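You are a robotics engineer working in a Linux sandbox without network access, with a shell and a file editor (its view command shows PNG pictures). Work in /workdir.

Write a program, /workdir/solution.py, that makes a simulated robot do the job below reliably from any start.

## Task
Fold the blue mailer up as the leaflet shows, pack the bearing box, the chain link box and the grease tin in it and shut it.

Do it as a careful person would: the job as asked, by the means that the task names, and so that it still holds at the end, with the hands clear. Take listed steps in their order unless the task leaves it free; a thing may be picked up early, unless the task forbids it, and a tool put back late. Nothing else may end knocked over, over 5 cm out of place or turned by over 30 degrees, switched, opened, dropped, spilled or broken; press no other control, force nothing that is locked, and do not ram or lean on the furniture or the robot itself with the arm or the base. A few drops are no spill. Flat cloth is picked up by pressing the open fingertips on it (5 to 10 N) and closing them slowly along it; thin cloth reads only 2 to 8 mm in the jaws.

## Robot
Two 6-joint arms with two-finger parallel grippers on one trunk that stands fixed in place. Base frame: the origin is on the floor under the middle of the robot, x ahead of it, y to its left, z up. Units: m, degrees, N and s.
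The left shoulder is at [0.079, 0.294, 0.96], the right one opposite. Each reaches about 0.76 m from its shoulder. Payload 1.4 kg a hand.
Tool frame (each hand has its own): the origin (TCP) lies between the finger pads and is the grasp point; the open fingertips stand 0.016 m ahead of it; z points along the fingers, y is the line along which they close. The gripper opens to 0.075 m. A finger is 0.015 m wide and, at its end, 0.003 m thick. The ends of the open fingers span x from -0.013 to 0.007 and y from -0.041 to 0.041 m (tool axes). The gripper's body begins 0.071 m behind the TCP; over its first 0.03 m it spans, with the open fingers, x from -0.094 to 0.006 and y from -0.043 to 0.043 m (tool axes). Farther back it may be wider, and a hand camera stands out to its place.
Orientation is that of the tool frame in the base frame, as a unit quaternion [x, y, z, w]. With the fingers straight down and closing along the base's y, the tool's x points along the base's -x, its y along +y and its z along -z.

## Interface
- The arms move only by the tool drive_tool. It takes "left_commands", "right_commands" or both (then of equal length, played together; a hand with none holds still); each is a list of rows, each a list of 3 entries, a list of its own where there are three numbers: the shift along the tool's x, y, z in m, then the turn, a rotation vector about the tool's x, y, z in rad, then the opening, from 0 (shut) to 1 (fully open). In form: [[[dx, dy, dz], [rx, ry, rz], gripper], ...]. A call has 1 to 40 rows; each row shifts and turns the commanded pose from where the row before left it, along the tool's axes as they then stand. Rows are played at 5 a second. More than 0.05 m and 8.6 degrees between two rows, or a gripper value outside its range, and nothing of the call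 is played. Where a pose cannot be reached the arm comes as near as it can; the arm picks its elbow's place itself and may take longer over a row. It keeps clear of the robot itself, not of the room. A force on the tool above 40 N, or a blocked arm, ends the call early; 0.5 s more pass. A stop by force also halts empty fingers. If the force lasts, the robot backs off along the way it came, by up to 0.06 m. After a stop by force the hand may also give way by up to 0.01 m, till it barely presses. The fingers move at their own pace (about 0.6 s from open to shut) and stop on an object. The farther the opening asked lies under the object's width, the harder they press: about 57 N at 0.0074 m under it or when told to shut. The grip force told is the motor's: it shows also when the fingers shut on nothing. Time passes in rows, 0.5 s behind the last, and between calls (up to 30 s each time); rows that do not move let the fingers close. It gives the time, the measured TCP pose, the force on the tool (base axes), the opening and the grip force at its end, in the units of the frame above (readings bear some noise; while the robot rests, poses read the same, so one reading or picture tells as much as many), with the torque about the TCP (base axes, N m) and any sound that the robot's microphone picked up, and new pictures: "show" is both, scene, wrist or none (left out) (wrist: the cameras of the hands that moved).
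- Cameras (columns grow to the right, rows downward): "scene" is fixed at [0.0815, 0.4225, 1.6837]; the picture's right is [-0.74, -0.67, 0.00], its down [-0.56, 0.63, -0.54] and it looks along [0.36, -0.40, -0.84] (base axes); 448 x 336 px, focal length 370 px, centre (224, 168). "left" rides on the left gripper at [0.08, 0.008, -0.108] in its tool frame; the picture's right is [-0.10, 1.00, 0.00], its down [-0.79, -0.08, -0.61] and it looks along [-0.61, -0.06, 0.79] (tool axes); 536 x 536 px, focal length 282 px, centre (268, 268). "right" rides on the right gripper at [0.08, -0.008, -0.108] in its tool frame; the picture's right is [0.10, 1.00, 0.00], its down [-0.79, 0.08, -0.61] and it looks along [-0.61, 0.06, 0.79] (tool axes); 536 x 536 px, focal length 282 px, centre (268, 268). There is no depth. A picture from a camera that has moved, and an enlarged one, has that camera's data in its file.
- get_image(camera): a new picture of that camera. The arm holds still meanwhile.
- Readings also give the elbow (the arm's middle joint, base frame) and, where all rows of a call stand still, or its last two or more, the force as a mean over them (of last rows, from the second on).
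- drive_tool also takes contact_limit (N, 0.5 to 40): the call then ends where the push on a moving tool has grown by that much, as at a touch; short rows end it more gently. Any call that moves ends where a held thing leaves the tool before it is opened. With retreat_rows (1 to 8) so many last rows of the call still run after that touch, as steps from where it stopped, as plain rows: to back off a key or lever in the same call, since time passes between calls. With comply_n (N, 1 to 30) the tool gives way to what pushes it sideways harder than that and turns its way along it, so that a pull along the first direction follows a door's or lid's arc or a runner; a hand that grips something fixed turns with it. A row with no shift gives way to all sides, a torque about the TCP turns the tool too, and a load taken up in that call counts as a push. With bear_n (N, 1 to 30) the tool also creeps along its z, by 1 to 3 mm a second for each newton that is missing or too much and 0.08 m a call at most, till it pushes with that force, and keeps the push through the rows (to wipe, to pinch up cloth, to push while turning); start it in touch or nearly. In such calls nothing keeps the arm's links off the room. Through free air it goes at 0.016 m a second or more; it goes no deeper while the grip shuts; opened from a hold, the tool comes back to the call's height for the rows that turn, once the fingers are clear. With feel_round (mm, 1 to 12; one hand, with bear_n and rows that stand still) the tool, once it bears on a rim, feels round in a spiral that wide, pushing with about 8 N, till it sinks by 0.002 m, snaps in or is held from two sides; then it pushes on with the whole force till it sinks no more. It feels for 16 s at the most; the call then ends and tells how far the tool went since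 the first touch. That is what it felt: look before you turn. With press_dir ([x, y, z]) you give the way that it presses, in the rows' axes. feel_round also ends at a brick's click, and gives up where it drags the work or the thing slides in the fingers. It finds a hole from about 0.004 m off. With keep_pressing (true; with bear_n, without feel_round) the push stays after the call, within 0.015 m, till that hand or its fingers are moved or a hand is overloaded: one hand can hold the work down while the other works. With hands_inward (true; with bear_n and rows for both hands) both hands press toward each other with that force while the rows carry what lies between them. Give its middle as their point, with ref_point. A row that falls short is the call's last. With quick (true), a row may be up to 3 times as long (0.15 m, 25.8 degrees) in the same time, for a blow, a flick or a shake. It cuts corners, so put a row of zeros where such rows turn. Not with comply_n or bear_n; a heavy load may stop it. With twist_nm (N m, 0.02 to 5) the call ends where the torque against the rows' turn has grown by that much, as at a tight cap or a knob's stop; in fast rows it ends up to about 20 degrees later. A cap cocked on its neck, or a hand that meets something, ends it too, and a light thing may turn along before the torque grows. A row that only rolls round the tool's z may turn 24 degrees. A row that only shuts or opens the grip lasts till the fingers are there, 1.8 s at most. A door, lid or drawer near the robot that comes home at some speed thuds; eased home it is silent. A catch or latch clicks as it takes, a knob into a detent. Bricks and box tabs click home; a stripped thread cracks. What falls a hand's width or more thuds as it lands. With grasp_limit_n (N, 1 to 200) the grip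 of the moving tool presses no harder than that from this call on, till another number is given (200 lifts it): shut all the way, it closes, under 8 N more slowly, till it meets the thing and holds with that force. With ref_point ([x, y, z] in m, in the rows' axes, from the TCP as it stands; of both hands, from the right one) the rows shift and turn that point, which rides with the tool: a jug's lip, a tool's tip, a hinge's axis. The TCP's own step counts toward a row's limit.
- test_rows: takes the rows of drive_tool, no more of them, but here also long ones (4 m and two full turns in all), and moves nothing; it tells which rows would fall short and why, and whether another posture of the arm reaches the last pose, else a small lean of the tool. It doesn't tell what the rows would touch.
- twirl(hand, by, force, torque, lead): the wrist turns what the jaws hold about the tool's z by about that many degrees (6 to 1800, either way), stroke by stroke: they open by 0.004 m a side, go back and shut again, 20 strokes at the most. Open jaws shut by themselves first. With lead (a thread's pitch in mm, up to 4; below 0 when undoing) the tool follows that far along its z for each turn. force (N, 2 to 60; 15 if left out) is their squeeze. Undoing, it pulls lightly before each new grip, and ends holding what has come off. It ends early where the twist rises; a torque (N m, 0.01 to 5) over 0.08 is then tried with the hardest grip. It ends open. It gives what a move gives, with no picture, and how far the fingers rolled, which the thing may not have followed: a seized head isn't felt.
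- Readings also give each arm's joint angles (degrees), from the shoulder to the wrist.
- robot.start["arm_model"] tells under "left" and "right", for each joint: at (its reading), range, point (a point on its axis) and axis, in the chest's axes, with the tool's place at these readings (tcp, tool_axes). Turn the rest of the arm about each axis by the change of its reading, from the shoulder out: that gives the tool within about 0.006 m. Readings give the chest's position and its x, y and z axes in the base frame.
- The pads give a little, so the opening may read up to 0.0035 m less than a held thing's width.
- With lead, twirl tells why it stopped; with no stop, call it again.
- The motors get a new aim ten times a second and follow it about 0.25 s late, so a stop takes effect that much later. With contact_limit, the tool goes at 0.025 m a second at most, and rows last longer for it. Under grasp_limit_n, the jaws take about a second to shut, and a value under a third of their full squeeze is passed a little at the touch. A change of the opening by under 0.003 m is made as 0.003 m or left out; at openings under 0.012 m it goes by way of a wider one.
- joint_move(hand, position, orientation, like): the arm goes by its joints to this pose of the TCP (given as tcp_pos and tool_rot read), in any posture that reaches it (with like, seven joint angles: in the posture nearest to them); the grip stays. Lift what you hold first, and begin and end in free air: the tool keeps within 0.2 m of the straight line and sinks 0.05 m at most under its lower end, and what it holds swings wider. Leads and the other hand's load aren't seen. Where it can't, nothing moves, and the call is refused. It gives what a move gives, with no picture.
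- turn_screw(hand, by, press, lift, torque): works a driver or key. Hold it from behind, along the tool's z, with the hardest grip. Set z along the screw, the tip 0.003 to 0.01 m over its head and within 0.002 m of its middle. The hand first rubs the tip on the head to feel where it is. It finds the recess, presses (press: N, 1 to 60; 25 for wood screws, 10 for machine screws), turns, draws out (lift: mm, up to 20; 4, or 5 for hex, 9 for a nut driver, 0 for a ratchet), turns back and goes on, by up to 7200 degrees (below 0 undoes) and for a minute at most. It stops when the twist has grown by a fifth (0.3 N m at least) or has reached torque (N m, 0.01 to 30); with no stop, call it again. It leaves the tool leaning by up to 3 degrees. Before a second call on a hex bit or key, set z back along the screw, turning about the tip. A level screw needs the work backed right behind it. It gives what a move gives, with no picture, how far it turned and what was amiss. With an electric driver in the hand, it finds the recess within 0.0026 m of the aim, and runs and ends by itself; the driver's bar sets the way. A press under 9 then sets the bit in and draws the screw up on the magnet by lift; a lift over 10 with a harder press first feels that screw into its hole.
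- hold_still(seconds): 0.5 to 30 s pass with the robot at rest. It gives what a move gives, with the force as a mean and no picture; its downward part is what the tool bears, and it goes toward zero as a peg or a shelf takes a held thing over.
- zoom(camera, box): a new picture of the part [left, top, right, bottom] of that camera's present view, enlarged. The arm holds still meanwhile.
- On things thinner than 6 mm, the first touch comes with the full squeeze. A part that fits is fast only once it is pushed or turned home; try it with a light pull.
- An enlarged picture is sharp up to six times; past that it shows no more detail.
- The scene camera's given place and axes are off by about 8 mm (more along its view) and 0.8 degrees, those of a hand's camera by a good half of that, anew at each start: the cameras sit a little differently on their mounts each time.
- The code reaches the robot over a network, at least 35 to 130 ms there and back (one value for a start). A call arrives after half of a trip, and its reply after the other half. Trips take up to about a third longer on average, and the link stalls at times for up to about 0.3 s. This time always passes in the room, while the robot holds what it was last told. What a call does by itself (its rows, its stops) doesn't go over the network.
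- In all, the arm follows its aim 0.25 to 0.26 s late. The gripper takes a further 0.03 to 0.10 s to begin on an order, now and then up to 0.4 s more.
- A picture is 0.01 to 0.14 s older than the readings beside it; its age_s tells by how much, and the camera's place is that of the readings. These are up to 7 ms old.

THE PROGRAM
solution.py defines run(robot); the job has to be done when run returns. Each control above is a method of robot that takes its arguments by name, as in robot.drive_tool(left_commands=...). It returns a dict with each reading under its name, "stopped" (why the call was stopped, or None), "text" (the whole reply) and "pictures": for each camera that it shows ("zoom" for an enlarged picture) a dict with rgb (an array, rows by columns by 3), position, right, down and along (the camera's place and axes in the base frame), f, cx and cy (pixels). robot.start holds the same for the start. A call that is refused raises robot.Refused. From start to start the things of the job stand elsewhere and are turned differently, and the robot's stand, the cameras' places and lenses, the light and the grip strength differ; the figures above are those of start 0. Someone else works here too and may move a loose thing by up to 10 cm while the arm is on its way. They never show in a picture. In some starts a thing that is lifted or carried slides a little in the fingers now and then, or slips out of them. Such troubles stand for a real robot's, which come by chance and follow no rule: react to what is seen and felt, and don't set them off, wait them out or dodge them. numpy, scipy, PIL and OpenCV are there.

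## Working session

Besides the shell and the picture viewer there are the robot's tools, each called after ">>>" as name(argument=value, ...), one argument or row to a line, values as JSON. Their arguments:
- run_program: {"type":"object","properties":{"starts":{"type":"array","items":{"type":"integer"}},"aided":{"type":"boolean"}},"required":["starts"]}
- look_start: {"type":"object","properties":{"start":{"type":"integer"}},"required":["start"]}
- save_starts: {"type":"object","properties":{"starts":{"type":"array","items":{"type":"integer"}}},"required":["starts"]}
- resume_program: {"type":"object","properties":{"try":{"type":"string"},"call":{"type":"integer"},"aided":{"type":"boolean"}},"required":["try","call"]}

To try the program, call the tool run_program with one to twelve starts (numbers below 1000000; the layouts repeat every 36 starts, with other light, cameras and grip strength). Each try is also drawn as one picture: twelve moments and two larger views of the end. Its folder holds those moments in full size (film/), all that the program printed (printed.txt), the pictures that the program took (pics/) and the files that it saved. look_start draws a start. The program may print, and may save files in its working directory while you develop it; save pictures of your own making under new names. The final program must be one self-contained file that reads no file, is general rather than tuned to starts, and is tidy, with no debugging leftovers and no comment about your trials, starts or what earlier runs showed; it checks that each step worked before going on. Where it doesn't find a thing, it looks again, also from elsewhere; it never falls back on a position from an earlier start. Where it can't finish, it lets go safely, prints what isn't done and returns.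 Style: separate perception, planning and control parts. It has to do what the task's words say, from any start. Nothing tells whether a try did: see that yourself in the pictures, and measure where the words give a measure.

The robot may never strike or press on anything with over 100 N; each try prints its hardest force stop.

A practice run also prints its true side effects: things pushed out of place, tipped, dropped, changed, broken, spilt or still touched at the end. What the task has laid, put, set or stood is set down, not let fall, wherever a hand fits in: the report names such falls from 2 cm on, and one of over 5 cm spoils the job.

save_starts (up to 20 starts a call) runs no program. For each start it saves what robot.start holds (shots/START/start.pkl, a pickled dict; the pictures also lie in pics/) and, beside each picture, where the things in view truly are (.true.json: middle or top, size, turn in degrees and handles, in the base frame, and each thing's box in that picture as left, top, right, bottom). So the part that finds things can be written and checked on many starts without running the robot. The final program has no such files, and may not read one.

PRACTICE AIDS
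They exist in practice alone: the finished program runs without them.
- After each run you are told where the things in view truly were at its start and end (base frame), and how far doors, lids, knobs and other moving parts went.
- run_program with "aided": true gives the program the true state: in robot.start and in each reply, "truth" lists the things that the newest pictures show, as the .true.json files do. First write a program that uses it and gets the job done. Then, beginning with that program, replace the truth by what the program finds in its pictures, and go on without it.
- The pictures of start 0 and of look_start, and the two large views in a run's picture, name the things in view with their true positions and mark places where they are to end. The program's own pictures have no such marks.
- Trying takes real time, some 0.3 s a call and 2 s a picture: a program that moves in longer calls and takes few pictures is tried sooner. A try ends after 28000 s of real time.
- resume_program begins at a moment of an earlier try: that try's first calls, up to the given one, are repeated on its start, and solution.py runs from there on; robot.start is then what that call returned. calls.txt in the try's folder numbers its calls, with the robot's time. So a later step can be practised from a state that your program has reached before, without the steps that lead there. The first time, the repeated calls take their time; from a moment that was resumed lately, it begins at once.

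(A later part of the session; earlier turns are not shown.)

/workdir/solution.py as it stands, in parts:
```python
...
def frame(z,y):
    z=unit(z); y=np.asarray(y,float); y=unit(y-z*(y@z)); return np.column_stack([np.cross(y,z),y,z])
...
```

```bash
cd /workdir; cat > dev/a_base.py <<'E'
"""Fold the blue roll-end mailer, pack the three spares into it and shut it."""
import cv2
import numpy as np
from scipy.ndimage import gaussian_filter, map_coordinates
from scipy.spatial.transform import Rotation

HANDS = ("left", "right")
MM = 1e-3
EX, EY, EZ = np.eye(3)
FULL_GAP = 0.075


class JobFailed(Exception):
    """A step could not be done."""


# =============================================================================
# Geometry
# =============================================================================

def unit(v):
    v = np.asarray(v, float)
    return v / np.linalg.norm(v)


def skew(v):
    return np.array([[0, -v[2], v[1]], [v[2], 0, -v[0]], [-v[1], v[0], 0.0]])


def exp_rot(v):
    angle = np.linalg.norm(v)
    if angle < 1e-12:
        return np.eye(3)
    k = skew(np.asarray(v) / angle)
    return np.eye(3) + np.sin(angle) * k + (1 - np.cos(angle)) * k @ k


def log_rot(m):
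    v = np.array([m[2, 1] - m[1, 2], m[0, 2] - m[2, 0], m[1, 0] - m[0, 1]]) / 2
    sine, cosine = np.linalg.norm(v), (np.trace(m) - 1) / 2
    if cosine < -0.9:
        return Rotation.from_matrix(m).as_rotvec()
    return v if sine < 1e-12 else v * np.arctan2(sine, cosine) / sine


def turn(axis, degrees):
    return exp_rot(unit(axis) * np.radians(degrees))


def tool_axes(z, x):
    """Tool orientation with the fingers along z and the camera side toward x."""
    z = unit(z)
    x = unit(np.asarray(x, float) - z * np.dot(x, z))
    return np.column_stack([x, np.cross(z, x), z])


def wrap(degrees, period=360.0):
    return (degrees + period / 2) % period - period / 2


def heading(v):
    return np.degrees(np.arctan2(v[1], v[0]))


class Pose:
    """A rigid transform: position p and orientation R."""

    def __init__(self, p=(0, 0, 0), R=None):
        self.p = np.array(p, float)
        self.R = np.eye(3) if R is None else np.array(R, float)

    def __matmul__(self, other):
        if isinstance(other, Pose):
            return Pose(self.p + self.R @ other.p, self.R @ other.R)
        return np.asarray(other, float) @ self.R.T + self.p

    def inverse(self):
        return Pose(-self.R.T @ self.p, self.R.T)

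    def shifted(self, d):
        return Pose(self.p + d, self.R)

    def toward(self, other, share):
        return Pose(self.p + share * (other.p - self.p),
                    self.R @ exp_rot(share * log_rot(self.R.T @ other.R)))

    def gap(self, other):
        """Distance in m and angle in degrees to another pose."""
        return (np.linalg.norm(other.p - self.p),
                np.degrees(np.linalg.norm(log_rot(self.R.T @ other.R))))


def about(point, axis, degrees):
    R = turn(axis, degrees)
    return Pose(point - R @ np.asarray(point, float), R)


DOWN = tool_axes(-EZ, -EX)


E
cat > dev/b_model.py <<'E'
# =============================================================================
# The mailer: its own frame has the origin on the middle of the floor's upper
# face, x toward the lid, y to the left and z up.
# =============================================================================

CARD = 0.003
HALF_DEPTH, HALF_WIDTH, WALL = 0.0564, 0.0933, 0.0628


class Panel:
    """A flat piece of the blank, hinged to its parent; a positive angle folds it up."""

    def __init__(self, parent, hinge, axis, outline):
        self.parent = parent
        self.hinge = np.r_[np.array(hinge) * MM, -CARD / 2]
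        self.axis = np.r_[axis, 0.0]
        self.outline = np.c_[np.array(outline, float) * MM, np.zeros(len(outline))]


def _mirrored(points):
    return [(x, -y) for x, y in points]


def _both_sides(half):
    return half + _mirrored(half)[::-1]


def _blank():
    panels = {
        "floor": Panel(None, (0, 0), (1, 0), _both_sides([(-56.4, 93.3), (56.4, 93.3)])),
        "front": Panel("floor", (-56.4, 0), (0, 1), _both_sides(
            [(-108.6, 3), (-111, 8.5), (-119, 11.4), (-119, 90), (-56.4, 90)])),
        "back": Panel("floor", (56.4, 0), (0, -1), _both_sides([(56.4, 90), (119.3, 90)])),
        "lid": Panel("back", (119.3, 0), (0, -1), _both_sides([(119.3, 82.3), (228.6, 82.3)])),
        "tuck": Panel("lid", (228.6, 0), (0, -1), _both_sides(
            [(228.6, 77.3), (265, 77.3), (273, 75.6), (280, 71), (284.4, 64), (286, 56)])),
    }
    ear = [(59.5, 89.9), (59.5, 138.3), (64, 142.4), (101, 142.4), (115.2, 117), (117, 89.9)]
    sides = [
        ("ear_back", "back", (88, 89.9), ear),
        ("ear_front", "front", (-88, 89.9), [(-x, y) for x, y in ear]),
        ("outer", "floor", (0, 93.3), [(-56.4, 93.3), (-57.8, 98), (-57.8, 156.3),
                                       (57.8, 156.3), (57.8, 98), (56.4, 93.3)]),
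        ("top", "outer", (0, 156.3), [(-53.7, 156.3), (-53.7, 163), (53.7, 163), (53.7, 156.3)]),
        ("inner", "top", (0, 163), [(-53.7, 163), (-50.5, 223.8), (50.5, 223.8), (53.7, 163)]),
        ("wing", "lid", (174, 81.6), [(122, 81.6), (123, 89), (127, 99.3), (136, 112.7),
                                      (149.7, 124.5), (168.5, 135.9), (203.4, 135.9), (222, 81.6)]),
    ]
    for side in (1, -1):
        for name, parent, (x, y), outline in sides:
            panels[sided(name, side)] = Panel(
                parent if parent in panels else sided(parent, side), (x, side * y), (side, 0),
                outline if side > 0 else _mirrored(outline))
    return panels


def sided(name, side):
    return name + ("_left" if side > 0 else "_right")


PANELS = _blank()
SLOTS = [np.array([(sx * x, sy * y, 0) for x, y in ((18, 84.6), (41.6, 84.6), (41.6, 89), (18, 89))]) * MM
         for sx in (1, -1) for sy in (1, -1)]


def panel_poses(angles):
    """Where each panel's flat coordinates go, in the mailer's frame, at these fold angles."""
    poses = {"floor": Pose()}
    for name, panel in PANELS.items():
        if panel.parent:
            poses[name] = poses[panel.parent] @ about(panel.hinge, panel.axis, angles.get(name, 0.0))
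    return poses


def in_outline(outline, point):
    return cv2.pointPolygonTest((outline[:, :2] / MM).astype("f4"),
                                (float(point[0] / MM), float(point[1] / MM)), False) >= 0


def outline_samples(outline, spacing):
    """Points along an outline and the outward normals there."""
    for a, b in zip(outline, np.roll(outline, -1, 0)):
        length = np.linalg.norm(b - a)
        if length < 0.006:
            continue
        along = (b - a) / length
        normal = np.cross(along, EZ)
        if in_outline(outline, (a + b) / 2 + normal * 0.5 * MM):
            normal = -normal
        for s in np.linspace(0.002, length - 0.002, max(2, int(length / spacing))):
            yield a + along * s, normal


def _flat_rim():
    rim = [(p, -n) for slot in SLOTS for p, n in outline_samples(slot, 0.005)]
    for panel in PANELS.values():
        for p, n in outline_samples(panel.outline, 0.005):
            at_tab = abs(p[1]) > 0.22 and 0.016 < abs(p[0]) < 0.044
            if not at_tab and not any(in_outline(q.outline, p + n * 0.004) for q in PANELS.values()):
                rim.append((p, n))
    return np.array([p for p, _ in rim]), np.array([n for _, n in rim])


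FLAT_RIM = _flat_rim()


E
cat > dev/c_arm.py <<'E'
# =============================================================================
# Arm model: nominal kinematics, and the errors that are measured anew each time
# =============================================================================

MOVING_JOINTS = [0, 1, 3, 4, 5, 6]


def joint_reading(reply, hand):
    return np.radians(np.array(reply[hand + "_joint angles"])[MOVING_JOINTS])


def pose_reading(reply, hand):
    return Pose(reply[hand + "_tcp_pos"], Rotation.from_quat(reply[hand + "_tool_rot"]).as_matrix())


def picture_pose(picture):
    axes = np.column_stack([picture["right"], picture["down"], picture["along"]])
    return Pose(picture["position"], Rotation.from_matrix(axes).as_matrix())


class Chain:
    """The arm as its motors see it."""

    LINK_MASS = np.array([1.2, 1.0, 0.45, 0.4, 0.6])

    def __init__(self, start, hand):
        model, chest = start["arm_model"][hand], np.array(start["chest position"])
        self.home = np.radians(np.array(model["at"])[MOVING_JOINTS])
        self.limits = np.radians(np.array(model["range"])[MOVING_JOINTS])
        self.limits[2, 0] = np.radians(20)
        self.points = np.array(model["point"])[MOVING_JOINTS] + chest
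        self.axes = np.array([unit(a) for a in np.array(model["axis"])[MOVING_JOINTS]])
        self.tool = Pose(np.array(model["tcp"]) + chest,
                         Rotation.from_matrix(np.array(model["tool_axes"]).T).as_matrix())
        self._k = np.array([skew(a) for a in self.axes])
        self._kk = self._k @ self._k

    def forward(self, q):
        """The tool's pose, and each joint's point and axis."""
        d = (q - self.home)[:, None, None]
        turns = np.eye(3) + np.sin(d) * self._k + (1 - np.cos(d)) * self._kk
        R, t = np.eye(3), np.zeros(3)
        points, axes = np.empty((6, 3)), np.empty((6, 3))
        for i in range(6):
            points[i], axes[i] = R @ self.points[i] + t, R @ self.axes[i]
            R = R @ turns[i]
            t = points[i] - R @ self.points[i]
        return Pose(R @ self.tool.p + t, R @ self.tool.R), points, axes

    def jacobian(self, q, at=None):
        pose, points, axes = self.forward(q)
        return pose, np.vstack([np.cross(axes, (pose.p if at is None else at) - points).T, axes.T])

    def weight_torque(self, q):
        """Roughly what the arm's own weight puts on each joint, in N m."""
        pose, points, axes = self.forward(q)
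        centres = np.vstack([(points[1:4] + points[2:5]) / 2, points[5], pose @ [-0.04, 0, -0.1]])
        mass = np.cumsum(self.LINK_MASS[::-1])[::-1]
        moment = np.cumsum((centres * self.LINK_MASS[:, None])[::-1], 0)[::-1]
        arm = moment - mass[:, None] * points[1:]
        return np.r_[0, 9.81 * (arm[:, 0] * axes[1:, 1] - arm[:, 1] * axes[1:, 0])]

    def inverse(self, goal, seed, margin=0.0, steps=40):
        """Joint angles for a pose, and what is left of the error in m."""
        low, high = self.limits[:, 0] + margin, self.limits[:, 1] - margin
        q = np.clip(seed, low, high)
        for _ in range(steps):
            pose, jac = self.jacobian(q)
            error = np.r_[goal.p - pose.p, 0.2 * log_rot(goal.R @ pose.R.T)]
            if error @ error < 1e-10:
                break
            jac[3:] *= 0.2
            step = jac.T @ np.linalg.solve(jac @ jac.T + 5e-5 * np.eye(6), error)
            before, q = q, np.clip(q + step * min(1.0, 0.5 / np.abs(step).max()), low, high)
            if np.abs(q - before).max() < 2e-5:
                break
        return q, np.linalg.norm(error)


class ArmModel:
    """Where the tool and its camera truly are, given the motors' readings.

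    The errors are, six numbers each: joint offsets, the arm's footing, the camera's
    mount, the joints' sag under weight, and their play."""

    PRIOR = np.r_[np.zeros(18), np.radians([0, 0.04, 0.1, 1.0, 1.5, 1.3]),
                  np.radians([0.17, 0.1, 0.07, 0.13, 0.17, 0.3])]
    SPREAD = np.r_[np.radians([0.5, 0.6, 0.7, 2.5, 2.0, 1.5]),
                   np.radians([0.4, 0.8, 0.4]), [0.012, 0.012, 0.008],
                   np.radians([0.45, 0.45, 0.45]), [0.005, 0.005, 0.005],
                   np.radians([1e-3, 0.04, 0.08, 0.3, 0.5, 0.6]),
                   np.radians([0.04, 0.04, 0.04, 0.05, 0.06, 0.08])]

    def __init__(self, start, hand):
        self.chain = Chain(start, hand)
        self.mount = pose_reading(start, hand).inverse() @ picture_pose(start["pictures"][hand])
        self.errors = self.PRIOR.copy()

    def _footing(self):
        R, base = exp_rot(self.errors[6:9]), self.chain.points[0]
        return Pose(base - R @ base + self.errors[9:12], R)

    def _bend(self, q, way):
        return self.errors[:6] + self.errors[18:24] * self.chain.weight_torque(q) - self.errors[24:] * way

    def true_mount(self):
        return Pose(self.mount.p + self.errors[15:18], exp_rot(self.errors[12:15]) @ self.mount.R)

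    def tool(self, q, way=0.0):
        """way: for each joint, the sign of its last motion."""
        return self._footing() @ self.chain.forward(q + self._bend(q, way))[0]

    def camera(self, q, way=0.0):
        return self.tool(q, way) @ self.true_mount()

    def camera_jacobian(self, q, way):
        """The camera's shift and turn in the base frame for a change of each error."""
        tool, camera = self.tool(q, way), self.camera(q, way)
        joints = self.chain.jacobian(q + self._bend(q, way), at=self._footing().inverse() @ camera.p)[1]
        zero, eye = np.zeros((3, 3)), np.eye(3)
        footing = np.block([[-skew(camera.p - self.chain.points[0]), eye], [eye, zero]])
        mount = np.block([[zero, tool.R], [tool.R, zero]])
        return np.hstack([joints, footing, mount, joints * self.chain.weight_torque(q), -joints * way])

    def solve(self, goal, seed, way=0.0, margin=np.radians(3)):
        """The readings at which the tool truly has this pose, and the miss in m."""
        goal = self._footing().inverse() @ goal
        bent, miss = self.chain.inverse(goal, seed + self._bend(seed, way), steps=30, margin=-0.1)
        q = bent - self._bend(bent - self.errors[:6], way)
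        over = np.maximum(self.chain.limits[:, 0] + margin - q, q - self.chain.limits[:, 1] + margin)
        return q, miss + 0.2 * max(0.0, over.max())


E
cat > dev/d_see.py <<'E'
# =============================================================================
# Perception
# =============================================================================

class View:
    """A picture with its lens; pose is the camera's place in the base frame."""

    def __init__(self, picture, pose=None):
        self.rgb = np.asarray(picture["rgb"])
        self.f, self.centre = picture["f"], np.array([picture["cx"], picture["cy"]])
        self.size = np.array(self.rgb.shape[1::-1])
        self.pose = picture_pose(picture) if pose is None else pose
        self.smooth = cv2.GaussianBlur(self.rgb.astype("f4"), (0, 0), 0.7)
        r, g, b = np.moveaxis(self.smooth, -1, 0)
        self.blue = ((b - r > 0.3 * b + 4) & (b > g) & (b > 25)).astype("f4")

    def pixels(self, local):
        """Pixels of points given in the camera's frame."""
        return self.centre + self.f * local[..., :2] / np.maximum(local[..., 2:], 1e-3)

    def project(self, points):
        return self.pixels(self.pose.inverse() @ points)

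    def shows(self, pixels, border=4):
        return np.all((pixels > border) & (pixels < self.size - border), -1)

    def on_plane(self, pixels, height):
        """Where the rays through these pixels meet the level plane at this height."""
        pixels = np.asarray(pixels, float)
        rays = np.concatenate([(pixels - self.centre) / self.f, np.ones(pixels.shape[:-1] + (1,))], -1)
        rays = rays @ self.pose.R.T
        return self.pose.p + rays * (height - self.pose.p[2]) / np.minimum(rays[..., 2:], -1e-3)

    def pixel_jacobian(self, local):
        """Change of the pixels for a shift of points in the camera's frame."""
        jac = np.zeros((len(local), 2, 3))
        jac[:, 0, 0] = jac[:, 1, 1] = self.f / local[:, 2]
        jac[:, :, 2] = -self.f * local[:, :2] / local[:, 2:] ** 2
        return jac


def sample(image, pixels):
    return map_coordinates(image, [pixels[..., 1] - 0.5, pixels[..., 0] - 0.5], order=1, mode="nearest")


def edge_normals(view, local, along, outward):
    """Unit normals in the picture of edges given in the camera's frame."""
    jac = view.pixel_jacobian(local)
    tangent = np.einsum("nij,nj->ni", jac, along)
    normal = np.c_[tangent[:, 1], -tangent[:, 0]]
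    normal /= np.linalg.norm(normal, axis=1)[:, None] + 1e-9
    return normal * np.sign(np.einsum("ni,nij,nj->n", normal, jac, outward))[:, None], jac


def find_rim(view, pixels, normal, reach):
    """Along each normal, the offset at which blue card gives way to the bench."""
    red, blue = view.smooth[..., 0], view.smooth[..., 2]
    step = 0.25 if reach < 5 else 0.5
    offsets = np.arange(-reach, reach + 0.01, step)
    n = normal[:, None]
    line = pixels[:, None] + offsets[:, None] * n
    if reach >= 5:
        score = sample(view.blue, line - 1.5 * n) - sample(view.blue, line + 1.5 * n)
        score *= sample(red, line + 5 * n) > sample(blue, line + 5 * n) * 0.95
        score *= 16 * (1 - 0.4 * np.abs(offsets) / reach)
    else:
        score = sample(blue, line - 0.6 * n) - sample(blue, line + 0.6 * n)
    rows, best = np.arange(len(pixels)), score.argmax(1)
    found = (score[rows, best] > 7) & (best > 0) & (best < len(offsets) - 1) & view.shows(pixels)
    offset = offsets[best]
    if reach < 5:
        k = np.clip(best, 1, len(offsets) - 2)
        a, b, c = score[rows, k - 1], score[rows, k], score[rows, k + 1]
        offset = offset + step * np.clip(0.5 * (a - c) / (a - 2 * b + c - 1e-9), -1, 1)
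        edge = pixels + offset[:, None] * normal
        found &= sample(view.blue, edge - 2.5 * normal) > 0.9
        found &= sample(red, edge + 2.5 * normal) > 0.85 * sample(blue, edge + 2.5 * normal)
    return offset, found


def fit_flat_blank(view, guess):
    """The camera's pose in the flat blank's frame and its information matrix, or None."""
    points, outward = FLAT_RIM
    camera = guess
    for reach in (40, 25, 14, 8, 5, 4, 2.5, 2.5):
        to_camera = camera.inverse()
        local = to_camera @ points
        normal, jac = edge_normals(view, local, np.cross(outward, EZ) @ camera.R, outward @ camera.R)
        offset, found = find_rim(view, view.pixels(local), normal, reach)
        found &= local[:, 2] > 0.03
        if found.sum() < 40:
            return None
        slope = -np.einsum("ni,nij->nj", normal, jac)[found] @ to_camera.R
        rows = np.c_[slope, np.cross(points[found] - camera.p, slope)]
        step, scale = np.zeros(6), max(0.4, reach / 6)
        for k in range(6):
            weight = 1 / (1 + ((offset[found] - rows @ step) / (scale * (4 if k < 2 else 1))) ** 2)
            info = rows.T @ (rows * weight[:, None])
            step = np.linalg.solve(info + np.diag([1e3] * 3 + [1e2] * 3), rows.T @ (weight * offset[found]))
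        camera = Pose(camera.p + step[:3], exp_rot(step[3:]) @ camera.R)
    close = np.abs(offset[found] - rows @ step) < 0.6
    if close.sum() < 60 or close.mean() < 0.75:
        return None
    return camera, info / 0.6 ** 2


def locate_flat_blank(views, height):
    """A rough pose of the flat blank from a search over the whole bench, or None."""
    cell = 0.005
    xs, ys = np.arange(-0.1, 1.1, cell), np.arange(-0.6, 0.9, cell)
    grid = np.stack(np.meshgrid(xs, ys, [height], indexing="ij"), -1)[:, :, 0]
    evidence = np.zeros(grid.shape[:2], "f4")
    for view in views:
        pixels = view.project(grid)
        seen = view.shows(pixels, 1)
        bench = (view.smooth[..., 0] > 1.12 * view.smooth[..., 2] + 2).astype("f4")
        evidence += seen * (sample(view.blue, pixels) - sample(bench, pixels))
    evidence = np.clip(evidence, -1, 1)
    half, best = 66, (0.0, None)
    for yaw in np.arange(-180, 180, 3.0):
        shape = np.zeros((2 * half + 1,) * 2, "u1")
        for panel in PANELS.values():
            corners = (panel.outline @ turn(EZ, yaw).T)[:, 1::-1] / cell + half
            cv2.fillPoly(shape, [np.round(corners * 16).astype("i4")], 1, shift=4)
        template = 2.0 * shape - cv2.dilate(shape, np.ones((9, 9), "u1"))
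        score = cv2.matchTemplate(evidence, template.astype("f4"), cv2.TM_CCORR) / np.abs(template).sum()
        i, j = np.unravel_index(score.argmax(), score.shape)
        if score[i, j] > best[0]:
            best = score[i, j], Pose(grid[i + half, j + half], turn(EZ, yaw))
    return best[1] if best[0] > 0.3 else None


FINGERTIPS = np.array([[0.0052, -0.039, 0.0158], [0.0052, 0.039, 0.0158]])


def find_fingertips(views, mount):
    """Pixels of the two open fingertips: they are what stays dark in all these pictures."""
    brightest = np.max([view.smooth[..., 2] for view in views], 0)
    tips = []
    for expected in views[0].pixels(mount.inverse() @ FINGERTIPS):
        left, top = (expected - [40, 45]).astype(int)
        patch = cv2.resize(brightest[top:top + 100, left:left + 80], None, fx=4, fy=4,
                           interpolation=cv2.INTER_CUBIC)
        light, dark = np.median(patch[:60]), np.percentile(patch[-60:], 10)
        labels = cv2.connectedComponents((patch < (light + dark) / 2).astype("u1"))[1]
        rows, columns = np.nonzero(labels == np.bincount(labels[-1][labels[-1] > 0], minlength=2).argmax())
        if light < 1.4 * dark or len(rows) == 0 or rows.min() < 4 or np.sum(rows == rows.min() + 12) > 44:
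            return None
        tips.append([left + (columns[rows < rows.min() + 6].mean() + 0.5) / 4, top + rows.min() / 4])
    return np.array(tips)


class Calibration:
    """Finds both arms' errors from hand-camera pictures of the flat blank.

    Each stay of the blank has its own unknown place; the plane it lies in sets the height."""

    SCATTER = np.diag([0.0005 ** 2] * 3 + [np.radians(0.2) ** 2] * 3)

    def __init__(self, models, height):
        self.models, self.height = models, height
        self.sightings, self.stays, self.tips = [], [], {}

    def blank(self, stay=-1):
        x, y, yaw = self.stays[stay]
        return Pose([x, y, self.height], exp_rot(yaw * EZ))

    def new_stay(self, pose):
        self.stays.append(np.array([pose.p[0], pose.p[1], np.radians(heading(pose.R[:, 0]))]))

    def add(self, hand, q, way, camera, info):
        """camera and info: what fit_flat_blank gave."""
        lever = np.eye(6)
        lever[:3, 3:] = skew(camera.R @ [0, 0, 0.14])
        covariance = np.linalg.inv(info) + lever @ self.SCATTER @ lever.T
        whiten = np.linalg.cholesky(np.linalg.inv(covariance)).T
        self.sightings.append((hand, q, way, camera, whiten, len(self.stays) - 1))

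    def _sighting_rows(self, sighting, count):
        hand, q, way, camera, whiten, stay = sighting
        model, blank = self.models[hand], self.blank(stay)
        ours, seen = model.camera(q, way), blank @ camera
        rows = np.zeros((6, count))
        first = 30 * HANDS.index(hand)
        rows[:, first:first + 30] = model.camera_jacobian(q, way)
        rows[:2, 60 + 3 * stay:62 + 3 * stay] = -np.eye(2)
        rows[:, 62 + 3 * stay] = -np.r_[np.cross(EZ, seen.p - blank.p), EZ]
        whiten = whiten @ np.kron(np.eye(2), blank.R.T)
        return whiten @ rows, whiten @ np.r_[seen.p - ours.p, log_rot(seen.R @ ours.R.T)]

    def _tip_rows(self, hand, count):
        view, pixels = self.tips[hand]
        mount = self.models[hand].true_mount()
        local = mount.inverse() @ FINGERTIPS
        rows = np.zeros((4, count))
        first = 30 * HANDS.index(hand) + 12
        for i, jac in enumerate(view.pixel_jacobian(local)):
            rows[2 * i:2 * i + 2, first:first + 6] = (
                jac @ mount.R.T @ np.c_[skew(FINGERTIPS[i] - mount.p), -np.eye(3)])
        return rows / 0.4, (pixels - view.pixels(local)).ravel() / 0.4

    def solve(self):
        """Fits everything and returns each sighting's misfit, in standard deviations."""
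        count = 60 + 3 * len(self.stays)
        firmness = np.r_[1 / ArmModel.SPREAD ** 2, 1 / ArmModel.SPREAD ** 2, np.ones(count - 60)]
        for round_ in range(5):
            drift = np.concatenate([ArmModel.PRIOR - self.models[hand].errors for hand in HANDS])
            info, pull = np.diag(firmness), firmness * np.r_[drift, np.zeros(count - 60)]
            blocks = [self._sighting_rows(s, count) for s in self.sightings]
            misfits = [np.linalg.norm(miss) / np.sqrt(6) for _, miss in blocks]
            for rows, miss in blocks + [self._tip_rows(hand, count) for hand in self.tips]:
                weight = 1.0 if round_ < 2 else 1 / (1 + np.mean(miss ** 2) / 4)
                info += weight * rows.T @ rows
                pull += weight * rows.T @ miss
            step = np.linalg.solve(info, pull)
            for i, hand in enumerate(HANDS):
                self.models[hand].errors += step[30 * i:30 * i + 30]
            for i, stay in enumerate(self.stays):
                stay += step[60 + 3 * i:63 + 3 * i]
        return np.array(misfits)


E
cat > dev/f_ctl.py <<'E'
# =============================================================================
# Control
# =============================================================================

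ROW_TIME = 0.2
STIFFNESS = np.array([80.0, 80.0, 80.0, 10.0, 10.0, 10.0])


class Step:
    """A true tool pose to pass, with the gap of the fingers (m) and the force to exert (N)."""

    def __init__(self, pose, gap=None, force=(0, 0, 0), speed=None):
        self.pose, self.gap, self.force, self.speed = pose, gap, np.array(force, float), speed


class Arm:
    """One arm's state, and the rows that make its soft joints follow a path."""

    def __init__(self, start, hand):
        self.hand, self.model = hand, ArmModel(start, hand)
        self.chain = self.model.chain
        self.q = joint_reading(start, hand)
        self.aim, self.command = self.q.copy(), self.q.copy()
        self.way, self.force = np.zeros(6), np.zeros(3)
        self.gap = min(FULL_GAP, start[hand + "_finger_gap"])
        self.friction_scale = np.ones(6)

    def pose(self):
        return self.model.tool(self.q, self.way)

    def goal(self):
        return self.model.tool(self.aim, self.way)

    def camera(self):
        return self.model.camera(self.q, self.way)

    def friction(self, q):
        """How far each joint trails its command."""
        load = np.abs(self.chain.weight_torque(q))
        return self.friction_scale * np.radians([0.33, 1.0, 0.7, 0.65, 0.75, 0.75]
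                                                + load * [0, 0.04, 0.03, 0.55, 0.55, 0.3])

    def lead(self, q, force):
        """How far the command must lie beyond q for the tool to exert this force."""
        return self.chain.jacobian(q)[1][:3].T @ force / STIFFNESS if force.any() else 0.0

    def track(self, steps, speed):
        """Joint aims, gaps and forces, one for each row, along straight lines through the steps."""
        out, q, pose, gap, force = [], self.aim, self.goal(), self.gap, self.force
        for step in steps:
            distance, angle = pose.gap(step.pose)
            pace = (step.speed or speed) * ROW_TIME
            count = int(max(1, np.ceil(max(distance / pace, angle / min(7.0, pace * 400)) - 0.02)))
            new_gap = gap if step.gap is None else step.gap
            for k in np.arange(1, count + 1) / count:
                q, miss = self.model.solve(pose.toward(step.pose, k), q, self.way, margin=np.radians(1.5))
                if miss > 0.002:
                    raise JobFailed(f"the {self.hand} arm cannot reach {np.round(step.pose.p, 3)}")
                out.append((q, gap + k * (new_gap - gap), force + k * (step.force - force)))
            pose, gap, force = step.pose, new_gap, step.force
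        return out

    def joint_track(self, postures, gap=None):
        out, q = [], self.aim
        for posture in postures:
            travel = self.chain.forward(q)[0].gap(self.chain.forward(posture)[0])[0]
            count = int(max(1, np.ceil(max(np.degrees(np.abs(posture - q)).max() / 7, travel / 0.035))))
            out += [(q + (posture - q) * k / count, self.gap if gap is None else gap, np.zeros(3))
                    for k in range(1, count + 1)]
            q = posture
        return out

    def advance(self, aim, gap, force):
        """The command that brings the joints to this aim against their friction."""
        change = aim - self.aim
        self.way = np.where(np.abs(change) > np.radians(0.04), np.sign(change),
                            np.clip(self.way + change / np.radians(0.04), -1, 1))
        self.aim, self.gap, self.force = aim, gap, force
        return self.clamp(aim + self.way * self.friction(aim) + self.lead(aim, force))

    def clamp(self, q):
        return np.clip(q, self.chain.limits[:, 0] + 0.004, self.chain.limits[:, 1] - 0.004)

    def rows_needed(self, command):
        distance, angle = self.chain.forward(self.command)[0].gap(self.chain.forward(command)[0])
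        return int(max(1, np.ceil(max(distance / 0.046, angle / 8.2))))

    def rows_to(self, command, count):
        first, last = self.chain.forward(self.command)[0], self.chain.forward(command)[0]
        rows, before = [], first
        for k in range(1, count + 1):
            pose = first.toward(last, k / count)
            change = before.inverse() @ pose
            rows.append([change.p.tolist(), log_rot(change.R).tolist(), float(np.clip(self.gap / FULL_GAP, 0, 1))])
            before = pose
        self.command = command
        return rows


class Body:
    """Both arms and the cameras, behind the robot's calls."""

    def __init__(self, robot):
        self.robot, self.reply = robot, robot.start
        self.arms = {hand: Arm(robot.start, hand) for hand in HANDS}

    def _read(self, reply):
        self.reply = reply
        for hand, arm in self.arms.items():
            if hand + "_joint angles" in reply:
                arm.q = joint_reading(reply, hand)
        return reply

    def _play(self, rows, **options):
        count = len(next(iter(rows.values())))
        for first in range(0, count, 40):
            commands = {hand + "_commands": r[first:first + 40] for hand, r in rows.items()}
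            reply = self._read(self.robot.drive_tool(**commands, **options))
            if reply["stopped"] or "out of reach" in reply["text"]:
                for hand in rows:
                    self._start_afresh(self.arms[hand])
                raise JobFailed(reply["stopped"] or [l for l in reply["text"].split("\n") if "out of reach" in l][0])

    @staticmethod
    def _start_afresh(arm):
        arm.aim, arm.command = arm.q.copy(), arm.q.copy()
        arm.way, arm.force = np.zeros(6), np.zeros(3)

    def follow(self, tracks, rest=1, **options):
        """Plays the arms' tracks together; the shorter one holds still at its end."""
        rows = {hand: [] for hand in tracks}
        for k in range(max(len(track) for track in tracks.values()) + rest):
            commands = {hand: self.arms[hand].advance(*track[k]) if k < len(track) else self.arms[hand].command
                        for hand, track in tracks.items()}
            count = max(self.arms[hand].rows_needed(command) for hand, command in commands.items())
            for hand, command in commands.items():
                rows[hand] += self.arms[hand].rows_to(command, count)
        self._play(rows, **options)

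    def move(self, hand, steps, speed=0.05, **options):
        self.follow({hand: self.arms[hand].track(steps, speed)}, **options)

    def settle(self, hand, within=0.0012, tries=3):
        """Nudges the joints that have stuck short of their aim or slid past it."""
        arm = self.arms[hand]
        for _ in range(tries):
            distance, angle = arm.pose().gap(arm.goal())
            if distance < within and angle < 1.0:
                break
            error = arm.aim - arm.q
            off = np.abs(error) > np.radians(0.12)
            back = off & (error * arm.way < 0.5 * np.abs(error))
            arm.way = np.where(off, np.sign(error), arm.way)
            command = arm.command + off * 0.8 * error + back * 1.6 * arm.way * arm.friction(arm.aim)
            command = arm.clamp(command)
            self._play({hand: arm.rows_to(command, arm.rows_needed(command)) + arm.rows_to(command, 1)})
        return arm.pose().gap(arm.goal())[0]

    def look(self, hand):
        picture = self.robot.get_image(camera=hand)["pictures"][hand]
        return View(picture, self.arms[hand].camera())


E
cat > dev/x_dev.py <<'E'
import pickle, time, os
np.set_printoptions(precision=4, suppress=True, linewidth=200)
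def log(*a):
    open('log.txt','a').write(' '.join(str(x) for x in a)+'\n')
class Counted:
    def __init__(s,robot,n=0): s._r=robot; s.n=n; s.start=robot.start; s.Refused=robot.Refused; s.last=robot.start
    def __getattr__(s,k):
        if k.startswith('_'): raise AttributeError(k)
        f=getattr(s._r,k)
        def g(**kw):
            s.n+=1; r=f(**kw)
            if r.get('truth'): s.last=r
            return r
        return g
def truth(robot):
    return {t['name'].replace('blue mailer ',''):t for t in robot.last.get('truth') or []}
def angles(robot):
    T=truth(robot); m=T.get('blue mailer',{})
    return f"#{robot.n} t={robot.last.get('time_s')} M={m.get('centre')} {m.get('yaw')} tilt {m.get('tilt')} "+' '.join(f"{''.join(w[0] for w in k.split())}={t['now']:.0f}" for k,t in sorted(T.items()) if 'now' in t and abs(t['now'])>0.6)
def err(body,h):
    a=body.arms[h]; return f"{h} err {np.round((a.pose().p-a.goal().p)*1e3,1)} dq {np.round(np.degrees(a.q-a.aim),1)} F {body.reply[h+'_force']}"
E
cat > dev/e6.py <<'E'
def calib_postures(arm,blank,n,rng):
    sg=1 if arm.hand=='left' else -1; cands=[]
    base=arm.chain.points[0]
    for _ in range(250):
        p=blank.p+[rng.uniform(-.12,.12),rng.uniform(-.15,.15),rng.uniform(.07,.18)]
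        az=heading(p-base)
        R=turn(EZ,az)@turn(EY,-rng.uniform(-15,55))@turn(EX,rng.uniform(-35,35))@turn(EZ,rng.uniform(-100,100))@DOWN
        cam=Pose(p,R)@arm.model.mount; d=R@unit([-.33,0,.9])
        if d[2]>-0.65 or cam.p[2]<.86 or cam.p[0]<0.24 or p[0]<0.28 or p[1]<-0.03: continue
        hit=cam.p+d*(blank.p[2]-cam.p[2])/d[2]
        if np.linalg.norm(hit-(blank@[.03,0,0]))>0.11: continue
        q,m=arm.model.solve(Pose(p,R),arm.chain.home,margin=np.radians(8))
        if m<1e-4: cands.append(q)
    J=[np.diag([2000]*3+[300]*3)@arm.model.camera_jacobian(q,np.zeros(6))*ArmModel.SPREAD for q in cands]
    info=np.eye(30); out=[]
    for _ in range(n):
        k=int(np.argmax([np.linalg.slogdet(info+j.T@j)[1] for j in J])); info+=J[k].T@J[k]; out.append(cands.pop(k)); J.pop(k)
    return sorted(out,key=lambda q:q[5])
def park(body,h):
    a=body.arms[h]; q=a.chain.home.copy(); q[:]=np.radians([-35,0,95,80,90,0])
    return a.joint_track([q])
def run(robot):
    robot=Counted(robot); body=Body(robot); rng=np.random.default_rng(0)
    views=[View(p) for p in robot.start['pictures'].values()]
    t=time.time(); blank=locate_flat_blank(views,0.743); log('rough',blank.p,heading(blank.R[:,0]),time.time()-t,angles(robot))
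    cal=Calibration({h:a.model for h,a in body.arms.items()},0.743); cal.new_stay(blank)
    for h,o in (HANDS,HANDS[::-1]):
        arm=body.arms[h]; body.follow({o:park(body,o)}); vs=[]
        for q in calib_postures(arm,cal.blank(),8,rng):
            body.follow({h:arm.joint_track([q])},rest=2); v=body.look(h); vs.append(v)
            log(err(body,h),np.round(arm.way))
            f=fit_flat_blank(v,cal.blank().inverse()@v.pose)
            if f is None: log('nofit'); continue
            cal.add(h,arm.q.copy(),arm.way.copy(),*f); m=cal.solve()
        tips=find_fingertips(vs,arm.model.mount); log('tips',tips)
        cal.tips[h]=(vs[0],tips); log(np.round(cal.solve(),1))
    for h in HANDS: log(h,np.round((body.arms[h].model.errors-ArmModel.PRIOR)/ArmModel.SPREAD,1))
    body.follow({'right':park(body,'right')})
    log(cal.blank().p,heading(cal.blank().R[:,0]),robot.n)
    body.robot=None; body.reply=None
    pickle.dump((body,cal,robot.n),open('state.pkl','wb'))
    try: log(os.listdir('/workdir/dev'),os.getcwd(),__name__)
    except Exception as e: log(e)
E
cat > dev/mk.sh <<'E'
cd /workdir; cat dev/[a-w]_*.py dev/x_dev.py "$@" > solution.py; python3 -m py_compile solution.py
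E
sh dev/mk.sh dev/e6.py
```

```text
(no output)
```

>>> run_program(
  starts=[22],
  aided=true,
)

```text
start 22: the program crashed; ended at 68 s after 35 calls; force stops 0; side effects: none; picture: runs/009_start22/film.png
truly, at the start (base frame, m): blue mailer middle [0.364, 0.139, 0.741], turned -87.0 degrees; bearing box middle [0.376, -0.298, 0.752], turned -177.0 degrees; blue mailer inside top [0.368, 0.14, 0.743], turned -87.0 degrees; chain link box middle [0.377, -0.224, 0.752], turned 176.0 degrees; grease tin middle [0.378, -0.152, 0.753], turned 180.0 degrees; blue mailer right front ear middle [0.283, 0.021, 0.741], turned to -0.0 degrees (shut 90.0, open 0.0); blue mailer front wall middle [0.277, 0.135, 0.741], turned to 0.0 degrees (shut 90.0, open 0.0); blue mailer right outer wall middle [0.37, 0.015, 0.741], turned to -0.0 degrees (shut 90.0, open 0.0); blue mailer right wall top middle [0.372, -0.02, 0.741], turned to 0.0 degrees (shut 90.0, open 0.0); blue mailer right back ear middle [0.456, 0.029, 0.741], turned to 0.0 degrees (shut 90.0, open 0.0); blue mailer back wall middle [0.452, 0.143, 0.741], turned to -0.0 degrees (shut 90.0, open 0.0); blue mailer right inner wall middle [0.373, -0.054, 0.741], turned to 0.0 degrees (shut 90.0, open 0.0); blue mailer left front ear middle [0.272, 0.25, 0.741], turned to -0.0 degrees (shut 90.0, open 0.0); blue mailer left outer wall middle [0.358, 0.264, 0.741], turned to -0.0 degrees (shut 90.0, open 0.0); spares tray middle [0.377, -0.224, 0.745], turned 180.0 degrees; blue mailer left back ear middle [0.445, 0.258, 0.741], turned to 0.0 degrees (shut 90.0, open 0.0)
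truly, at the end (base frame, m): blue mailer middle [0.364, 0.139, 0.741], turned -87.0 degrees; bearing box middle [0.376, -0.298, 0.752], turned -177.0 degrees; blue mailer inside top [0.368, 0.14, 0.743], turned -87.0 degrees; chain link box middle [0.377, -0.224, 0.752], turned 176.0 degrees; grease tin middle [0.378, -0.152, 0.753], turned 180.0 degrees; blue mailer left inner wall middle [0.355, 0.333, 0.741], turned to 0.0 degrees (shut 90.0, open 0.0); blue mailer left wall top middle [0.357, 0.299, 0.741], turned to 0.0 degrees (shut 90.0, open 0.0); blue mailer left front ear middle [0.272, 0.25, 0.741], turned to -0.0 degrees (shut 90.0, open 0.0); blue mailer left outer wall middle [0.358, 0.264, 0.741], turned to -0.0 degrees (shut 90.0, open 0.0); spares tray middle [0.377, -0.224, 0.745], turned 180.0 degrees; blue mailer left back ear middle [0.445, 0.258, 0.741], turned to 0.0 degrees (shut 90.0, open 0.0); blue mailer front wall middle [0.277, 0.135, 0.741], turned to 0.0 degrees (shut 90.0, open 0.0); blue mailer left lid wing middle [0.534, 0.253, 0.741], turned to 0.0 degrees (shut 90.0, open 0.0); mailer leaflet middle [0.611, -0.228, 0.873], turned -86.0 degrees
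truly, parts that move: blue mailer right front ear turns from 90 (shut) to 0 (open) degrees: -0 at the start, -0 to -0 on the way, -0 at the end; blue mailer front wall turns from 90 (shut) to 0 (open) degrees: 0 at the start, 0 to 0 on the way, 0 at the end; blue mailer right outer wall turns from 90 (shut) to 0 (open) degrees: -0 at the start, -0 to -0 on the way, -0 at the end; blue mailer right wall top turns from 90 (shut) to 0 (open) degrees: 0 at the start, 0 to 0 on the way, 0 at the end; blue mailer right back ear turns from 90 (shut) to 0 (open) degrees: 0 at the start, 0 to 0 on the way, 0 at the end; blue mailer back wall turns from 90 (shut) to 0 (open) degrees: -0 at the start, -0 to -0 on the way, -0 at the end; blue mailer right inner wall turns from 90 (shut) to 0 (open) degrees: 0 at the start, 0 to 0 on the way, 0 at the end; blue mailer left front ear turns from 90 (shut) to 0 (open) degrees: -0 at the start, -0 to -0 on the way, -0 at the end
Traceback (most recent call last):
  File "solution.py", line 786, in run
    pickle.dump((body,cal,robot.n),open('state.pkl','wb'))
    ~~~~~~~~~~~^^^^^^^^^^^^^^^^^^^^^^^^^^^^^^^^^^^^^^^^^^^
_pickle.PicklingError: Can't pickle <class '<run_path>.Body'>: import of module '<run_path>' failed
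```

```bash
cd /workdir; d=$(ls -d runs/* | tail -1); cat $d/log.txt; tail -5 $d/printed.txt; tail -2 $d/calls.txt; ls $d
```

```text
rough [0.365 0.165 0.743] 3.0000000000000004 0.17448139190673828 #0 t=0.0 M=[0.364, 0.139, 0.741] -87.0 tilt 0 
left err [-0.9 -0.7 -0.3] dq [ 0.1 -0.2  0.3 -0.3 -0.1  0. ] F [2.3, -1.5, -0.5] [-1. -1.  1. -1. -1. -1.]
left err [-0.6 -1.5  1.3] dq [ 0.2 -0.5  0.3 -0.1 -0.1  0.1] F [2.3, -1.1, -0.1] [-1. -1.  1. -1. -1.  1.]
left err [-1.9 -0.4 -2.5] dq [ 0.1  0.4 -0.1  0.3 -0.4  0.1] F [-1.1, 2.7, 0.3] [ 1.  1. -1.  1.  1.  1.]
left err [-2.5  1.2 -2.5] dq [-0.2  0.2  0.4 -0.   0.   0.3] F [-5.7, -0.2, -0.1] [-1.  1. -1.  1. -1.  1.]
left err [-2.  -4.6 -4.4] dq [ 0.7  0.7 -0.3 -0.1  0.2  0.3] F [4.4, -2.9, -1.0] [ 1. -1.  1. -1.  1.  1.]
left err [-0.2 -0.6 -0.7] dq [ 0.2 -0.1  0.3 -0.4  0.3  0.3] F [2.2, 0.5, -1.4] [-1. -1.  1. -1. -1.  1.]
left err [-1.7  0.5 -1.9] dq [-0.1  0.1  0.2  0.2  0.1  0.1] F [2.0, 0.3, -0.4] [ 1. -1.  1.  1. -1.  1.]
left err [-2.3  0.4 -3.2] dq [ 0.2  0.2  0.5 -0.3  0.   0.1] F [-4.4, 2.7, 0.3] [ 1.  1. -1.  1.  1.  1.]
tips [[196.6128 230.5   ]
 [359.2654 215.5   ]]
[0.8 0.7 1.1 0.8 1.9 0.5 0.5 0.4]
right err [-1.2  3.5 -1.8] dq [ 0.2  0.6 -0.7  0.2 -0.5 -0. ] F [-2.3, -3.1, -0.9] [ 1.  1. -1. -1. -1. -1.]
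right err [ 0.5 -0.4 -1.1] dq [-0.3  0.2 -0.6  0.9 -0.6 -0.1] F [1.9, 3.4, -1.7] [ 1. -1.  1. -1.  1.  1.]
right err [ 1.3 -2.9 -0.3] dq [-0.5 -0.4  0.2  0.3 -0.6 -0.4] F [0.1, 3.0, -0.4] [-1. -1.  1. -1.  1.  1.]
right err [-0.3 -2.9 -0.9] dq [-0.3  0.8 -1.2  1.5 -0.   0. ] F [-5.3, -3.1, 0.9] [-1.  1. -1.  1. -1.  1.]
right err [-3.7  2.8  1. ] dq [ 0.3 -1.1  1.7 -1.4 -0.7 -0.1] F [-1.0, -1.3, 0.3] [ 1.  1. -1. -1.  1.  1.]
right err [10.6  5.7 27.6] dq [-0.6 -1.4 -2.9  0.5 -0.4 -0.2] F [-3.9, -3.9, -1.0] [-1. -1. -1. -1. -1.  1.]
right err [ 1.3 -4.3 -0.7] dq [-0.6  0.2 -0.5  1.5 -0.3 -0.5] F [1.4, 0.6, 0.3] [-1. -1.  1. -1. -1.  1.]
right err [-0.  -3.1 -1.7] dq [-0.3  0.1 -0.3  1.  -0.4 -0.1] F [0.7, -0.4, -1.0] [ 1. -1. -1.  1.  1.  1.]
tips [[185.3558 231.5   ]
 [337.7464 244.5   ]]
[0.8 0.7 1.1 0.8 1.9 0.5 0.5 0.4 0.7 1.3 0.7 0.8 1.2 0.8 0.6 0.4]
left [ 0.2  0.6 -0.2 -0.3 -1.  -1.8 -0.  -1.2 -0.2 -0.4 -0.1 -0.  -0.   0.1  0.7 -1.7 -0.9  0.5  0.   0.2 -0.6 -0.4 -0.8 -0.  -0.4  0.1  0.2 -0.7  0.4 -1.1]
right [ 0.1  0.1 -0.1  1.5  1.1 -0.6  0.  -1.6  0.   0.4  0.1 -1.2 -0.9 -0.7 -0.6  0.4  0.3  0.1  0.  -0.1 -0.2 -0.4 -0.4  0.  -0.6 -1.  -0.7 -0.9 -0.  -1.1]
[0.3592 0.1345 0.743 ] 1.851540655506946 35
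  File "solution.py", line 786, in run
    pickle.dump((body,cal,robot.n),open('state.pkl','wb'))
    ~~~~~~~~~~~^^^^^^^^^^^^^^^^^^^^^^^^^^^^^^^^^^^^^^^^^^^
_pickle.PicklingError: Can't pickle <class '<run_path>.Body'>: import of module '<run_path>' failed
34 63.6 s get_image
35 68.3 s drive_tool
calls.txt
film
film.png
log.txt
pics
printed.txt
solution.py
state.pkl
```

```bash
cd /workdir; cat >> dev/x_dev.py <<'E'
import sys, types
def _reg():
    m=types.ModuleType('<run_path>'); m.__dict__.update(globals()); sys.modules['<run_path>']=m
def save(name,robot,body,*more):
    _reg(); r,rep=body.robot,body.reply; body.robot=None; body.reply=None
    pickle.dump((body,)+more,open(name+'.pkl','wb')); body.robot,body.reply=r,rep; log('CHECKPOINT',name,robot.n)
def load(path,robot):
    _reg(); o=pickle.load(open('/workdir/runs/'+path+'.pkl','rb')); o[0].robot=robot; o[0].reply=robot.start; return o
E
python3 - <<'E'
s=open('/workdir/dev/e6.py').read()
i=s.index('def run(robot)')
open('/workdir/dev/y_cal.py','w').write(s[:i]+'''
def calibrate(robot,body):
    rng=np.random.default_rng(0)
    views=[View(p) for p in robot.start['pictures'].values()]
    blank=locate_flat_blank(views,0.743)
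    cal=Calibration({h:a.model for h,a in body.arms.items()},0.743); cal.new_stay(blank)
    for h,o in (HANDS,HANDS[::-1]):
        arm=body.arms[h]; body.follow({o:park(body,o)}); vs=[]
        for q in calib_postures(arm,cal.blank(),8,rng):
            body.follow({h:arm.joint_track([q])},rest=4); v=body.look(h); vs.append(v)
            f=fit_flat_blank(v,cal.blank().inverse()@v.pose)
            if f is None: log('nofit'); continue
            cal.add(h,arm.q.copy(),arm.way.copy(),*f); m=cal.solve()
        cal.tips[h]=(vs[0],find_fingertips(vs,arm.model.mount)); log(np.round(cal.solve(),1))
    body.follow({'right':park(body,'right')})
    return cal
TIP=np.array([0,0,.016])
def at(R,point,tool=TIP): return Pose(np.asarray(point)-R@tool,R)
def goto(body,h,pose,gap=None):
    a=body.arms[h]; best=None
    for roll in (a.aim[5],-1.3,1.3):
        s=a.aim.copy(); s[5]=roll
        q,m=a.model.solve(pose,s)
        if m<1e-3: best=q; break
    if best is None: raise JobFailed(f'no reach {m} {np.degrees(q)}')
    body.follow({h:a.joint_track([best],gap)})
def tilted(d,deg,sg):
    z=np.asarray(d)*np.sin(np.radians(deg))-EZ*np.cos(np.radians(deg)); return tool_axes(z,sg*np.cross(EZ,d))
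''')
E
cat > dev/e7.py <<'E'
def run(robot):
    robot=Counted(robot); body=Body(robot); cal=calibrate(robot,body); B=cal.blank()
    save('c0',robot,body,cal)
    try: log(os.listdir('/workdir/dev'),os.getcwd())
    except Exception as e: log(e)
    log(robot.get_image(camera='left').keys())
    # hold
    R=turn(EZ,50)@turn(EY,-25)@DOWN
    goto(body,'right',at(R,B@[0,-.04,.06]),0)
    body.move('right',[Step(at(R,B@[0,-.04,.01]))]); body.settle('right')
    for z in (0.006,.004,.002,0,-.002,-.004,-.008): 
        body.move('right',[Step(at(R,B@[0,-.04,z]))]); log(z,err(body,'right'),B.inverse()@(body.arms['right'].pose()@TIP))
    body.move('right',[Step(at(R,B@[0,-.04,0]),force=[0,0,-6])]); log(err(body,'right'))
    d=-B.R[:,1]; R=tilted(d,50,-1); sg=np.sign(-R[2,1]); gap=0.02; low=np.array([0,sg*(gap/2+.003),.016])
    goto(body,'left',at(R,B@[0,.24,.05],low),gap)
    L=body.arms['left']
    def st(y,z,F=(0,0,0)):
        body.move('left',[Step(at(R,B@[0,y,z],low),force=F)],speed=.02); log(y,z,np.round(B.inverse()@(L.pose()@low)*1e3,1),err(body,'left'),angles(robot))
    st(.24,.005); body.settle('left')
    st(.24,0); st(.24,-.003); st(.24,-.003,[0,0,-1.5])
    for y in (.232,.226,.222,.216,.21): st(y,-.003,[0,0,-1.5]); robot.get_image(camera='left'); log(angles(robot))
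    for y,z in ((.21,.002),(.21,.008),(.21,.015),(.2,.025),(.19,.03),(.17,.03)): st(y,z); robot.get_image(camera='left'); log(angles(robot))
E
sh dev/mk.sh dev/y_cal.py dev/e7.py
```

```text
(no output)
```

>>> run_program(
  starts=[22],
  aided=true,
)

```text
start 22: the program ran to its end; ended at 119 s after 79 calls; force stops 0; side effects: spares mailer is still touched; picture: runs/010_start22/film.png
truly, at the start (base frame, m): blue mailer middle [0.364, 0.139, 0.741], turned -87.0 degrees; bearing box middle [0.376, -0.298, 0.752], turned -177.0 degrees; blue mailer inside top [0.368, 0.14, 0.743], turned -87.0 degrees; chain link box middle [0.377, -0.224, 0.752], turned 176.0 degrees; grease tin middle [0.378, -0.152, 0.753], turned 180.0 degrees; blue mailer right front ear middle [0.283, 0.021, 0.741], turned to -0.0 degrees (shut 90.0, open 0.0); blue mailer front wall middle [0.277, 0.135, 0.741], turned to 0.0 degrees (shut 90.0, open 0.0); blue mailer right outer wall middle [0.37, 0.015, 0.741], turned to -0.0 degrees (shut 90.0, open 0.0); blue mailer right wall top middle [0.372, -0.02, 0.741], turned to 0.0 degrees (shut 90.0, open 0.0); blue mailer right back ear middle [0.456, 0.029, 0.741], turned to 0.0 degrees (shut 90.0, open 0.0); blue mailer back wall middle [0.452, 0.143, 0.741], turned to -0.0 degrees (shut 90.0, open 0.0); blue mailer right inner wall middle [0.373, -0.054, 0.741], turned to 0.0 degrees (shut 90.0, open 0.0); blue mailer left front ear middle [0.272, 0.25, 0.741], turned to -0.0 degrees (shut 90.0, open 0.0); blue mailer left outer wall middle [0.358, 0.264, 0.741], turned to -0.0 degrees (shut 90.0, open 0.0); spares tray middle [0.377, -0.224, 0.745], turned 180.0 degrees; blue mailer left back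 ear middle [0.445, 0.258, 0.741], turned to 0.0 degrees (shut 90.0, open 0.0)
truly, at the end (base frame, m): blue mailer middle [0.364, 0.131, 0.741], turned -87.0 degrees; bearing box middle [0.376, -0.298, 0.752], turned -177.0 degrees; blue mailer inside top [0.368, 0.131, 0.743], turned -87.0 degrees; chain link box middle [0.377, -0.224, 0.752], turned 176.0 degrees; grease tin middle [0.378, -0.152, 0.753], turned 180.0 degrees; blue mailer left inner wall middle [0.353, 0.325, 0.742], turned to -0.0 degrees (shut 90.0, open 0.0); blue mailer left wall top middle [0.355, 0.291, 0.742], turned to -0.0 degrees (shut 90.0, open 0.0); blue mailer left outer wall middle [0.357, 0.256, 0.742], turned to 0.0 degrees (shut 90.0, open 0.0); blue mailer right outer wall middle [0.37, 0.006, 0.742], turned to 0.0 degrees (shut 90.0, open 0.0); blue mailer front wall middle [0.276, 0.127, 0.742], turned to 0.0 degrees (shut 90.0, open 0.0); blue mailer right front ear middle [0.283, 0.012, 0.742], turned to 0.0 degrees (shut 90.0, open 0.0); blue mailer back wall middle [0.452, 0.136, 0.741], turned to -0.0 degrees (shut 90.0, open 0.0); blue mailer right wall top middle [0.372, -0.028, 0.742], turned to -0.0 degrees (shut 90.0, open 0.0); blue mailer right back ear middle [0.456, 0.021, 0.742], turned to 0.0 degrees (shut 90.0, open 0.0); blue mailer left back ear middle [0.444, 0.251, 0.742], turned to 0.0 degrees (shut 90.0, open 0.0); blue mailer left front ear middle [0.271, 0.241, 0.742], turned to 0.0 degrees (shut 90.0, open 0.0)
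truly, parts that move: blue mailer right front ear turns from 90 (shut) to 0 (open) degrees: -0 at the start, -0 to -0 on the way, 0 at the end; blue mailer front wall turns from 90 (shut) to 0 (open) degrees: 0 at the start, 0 to 0 on the way, 0 at the end; blue mailer right outer wall turns from 90 (shut) to 0 (open) degrees: -0 at the start, -0 to -0 on the way, 0 at the end; blue mailer right wall top turns from 90 (shut) to 0 (open) degrees: 0 at the start, 0 to 0 on the way, -0 at the end; blue mailer right back ear turns from 90 (shut) to 0 (open) degrees: 0 at the start, 0 to 0 on the way, 0 at the end; blue mailer back wall turns from 90 (shut) to 0 (open) degrees: -0 at the start, -0 to -0 on the way, -0 at the end; blue mailer right inner wall turns from 90 (shut) to 0 (open) degrees: 0 at the start, 0 to 0 on the way, -0 at the end; blue mailer left front ear turns from 90 (shut) to 0 (open) degrees: -0 at the start, -0 to -0 on the way, 0 at the end
```

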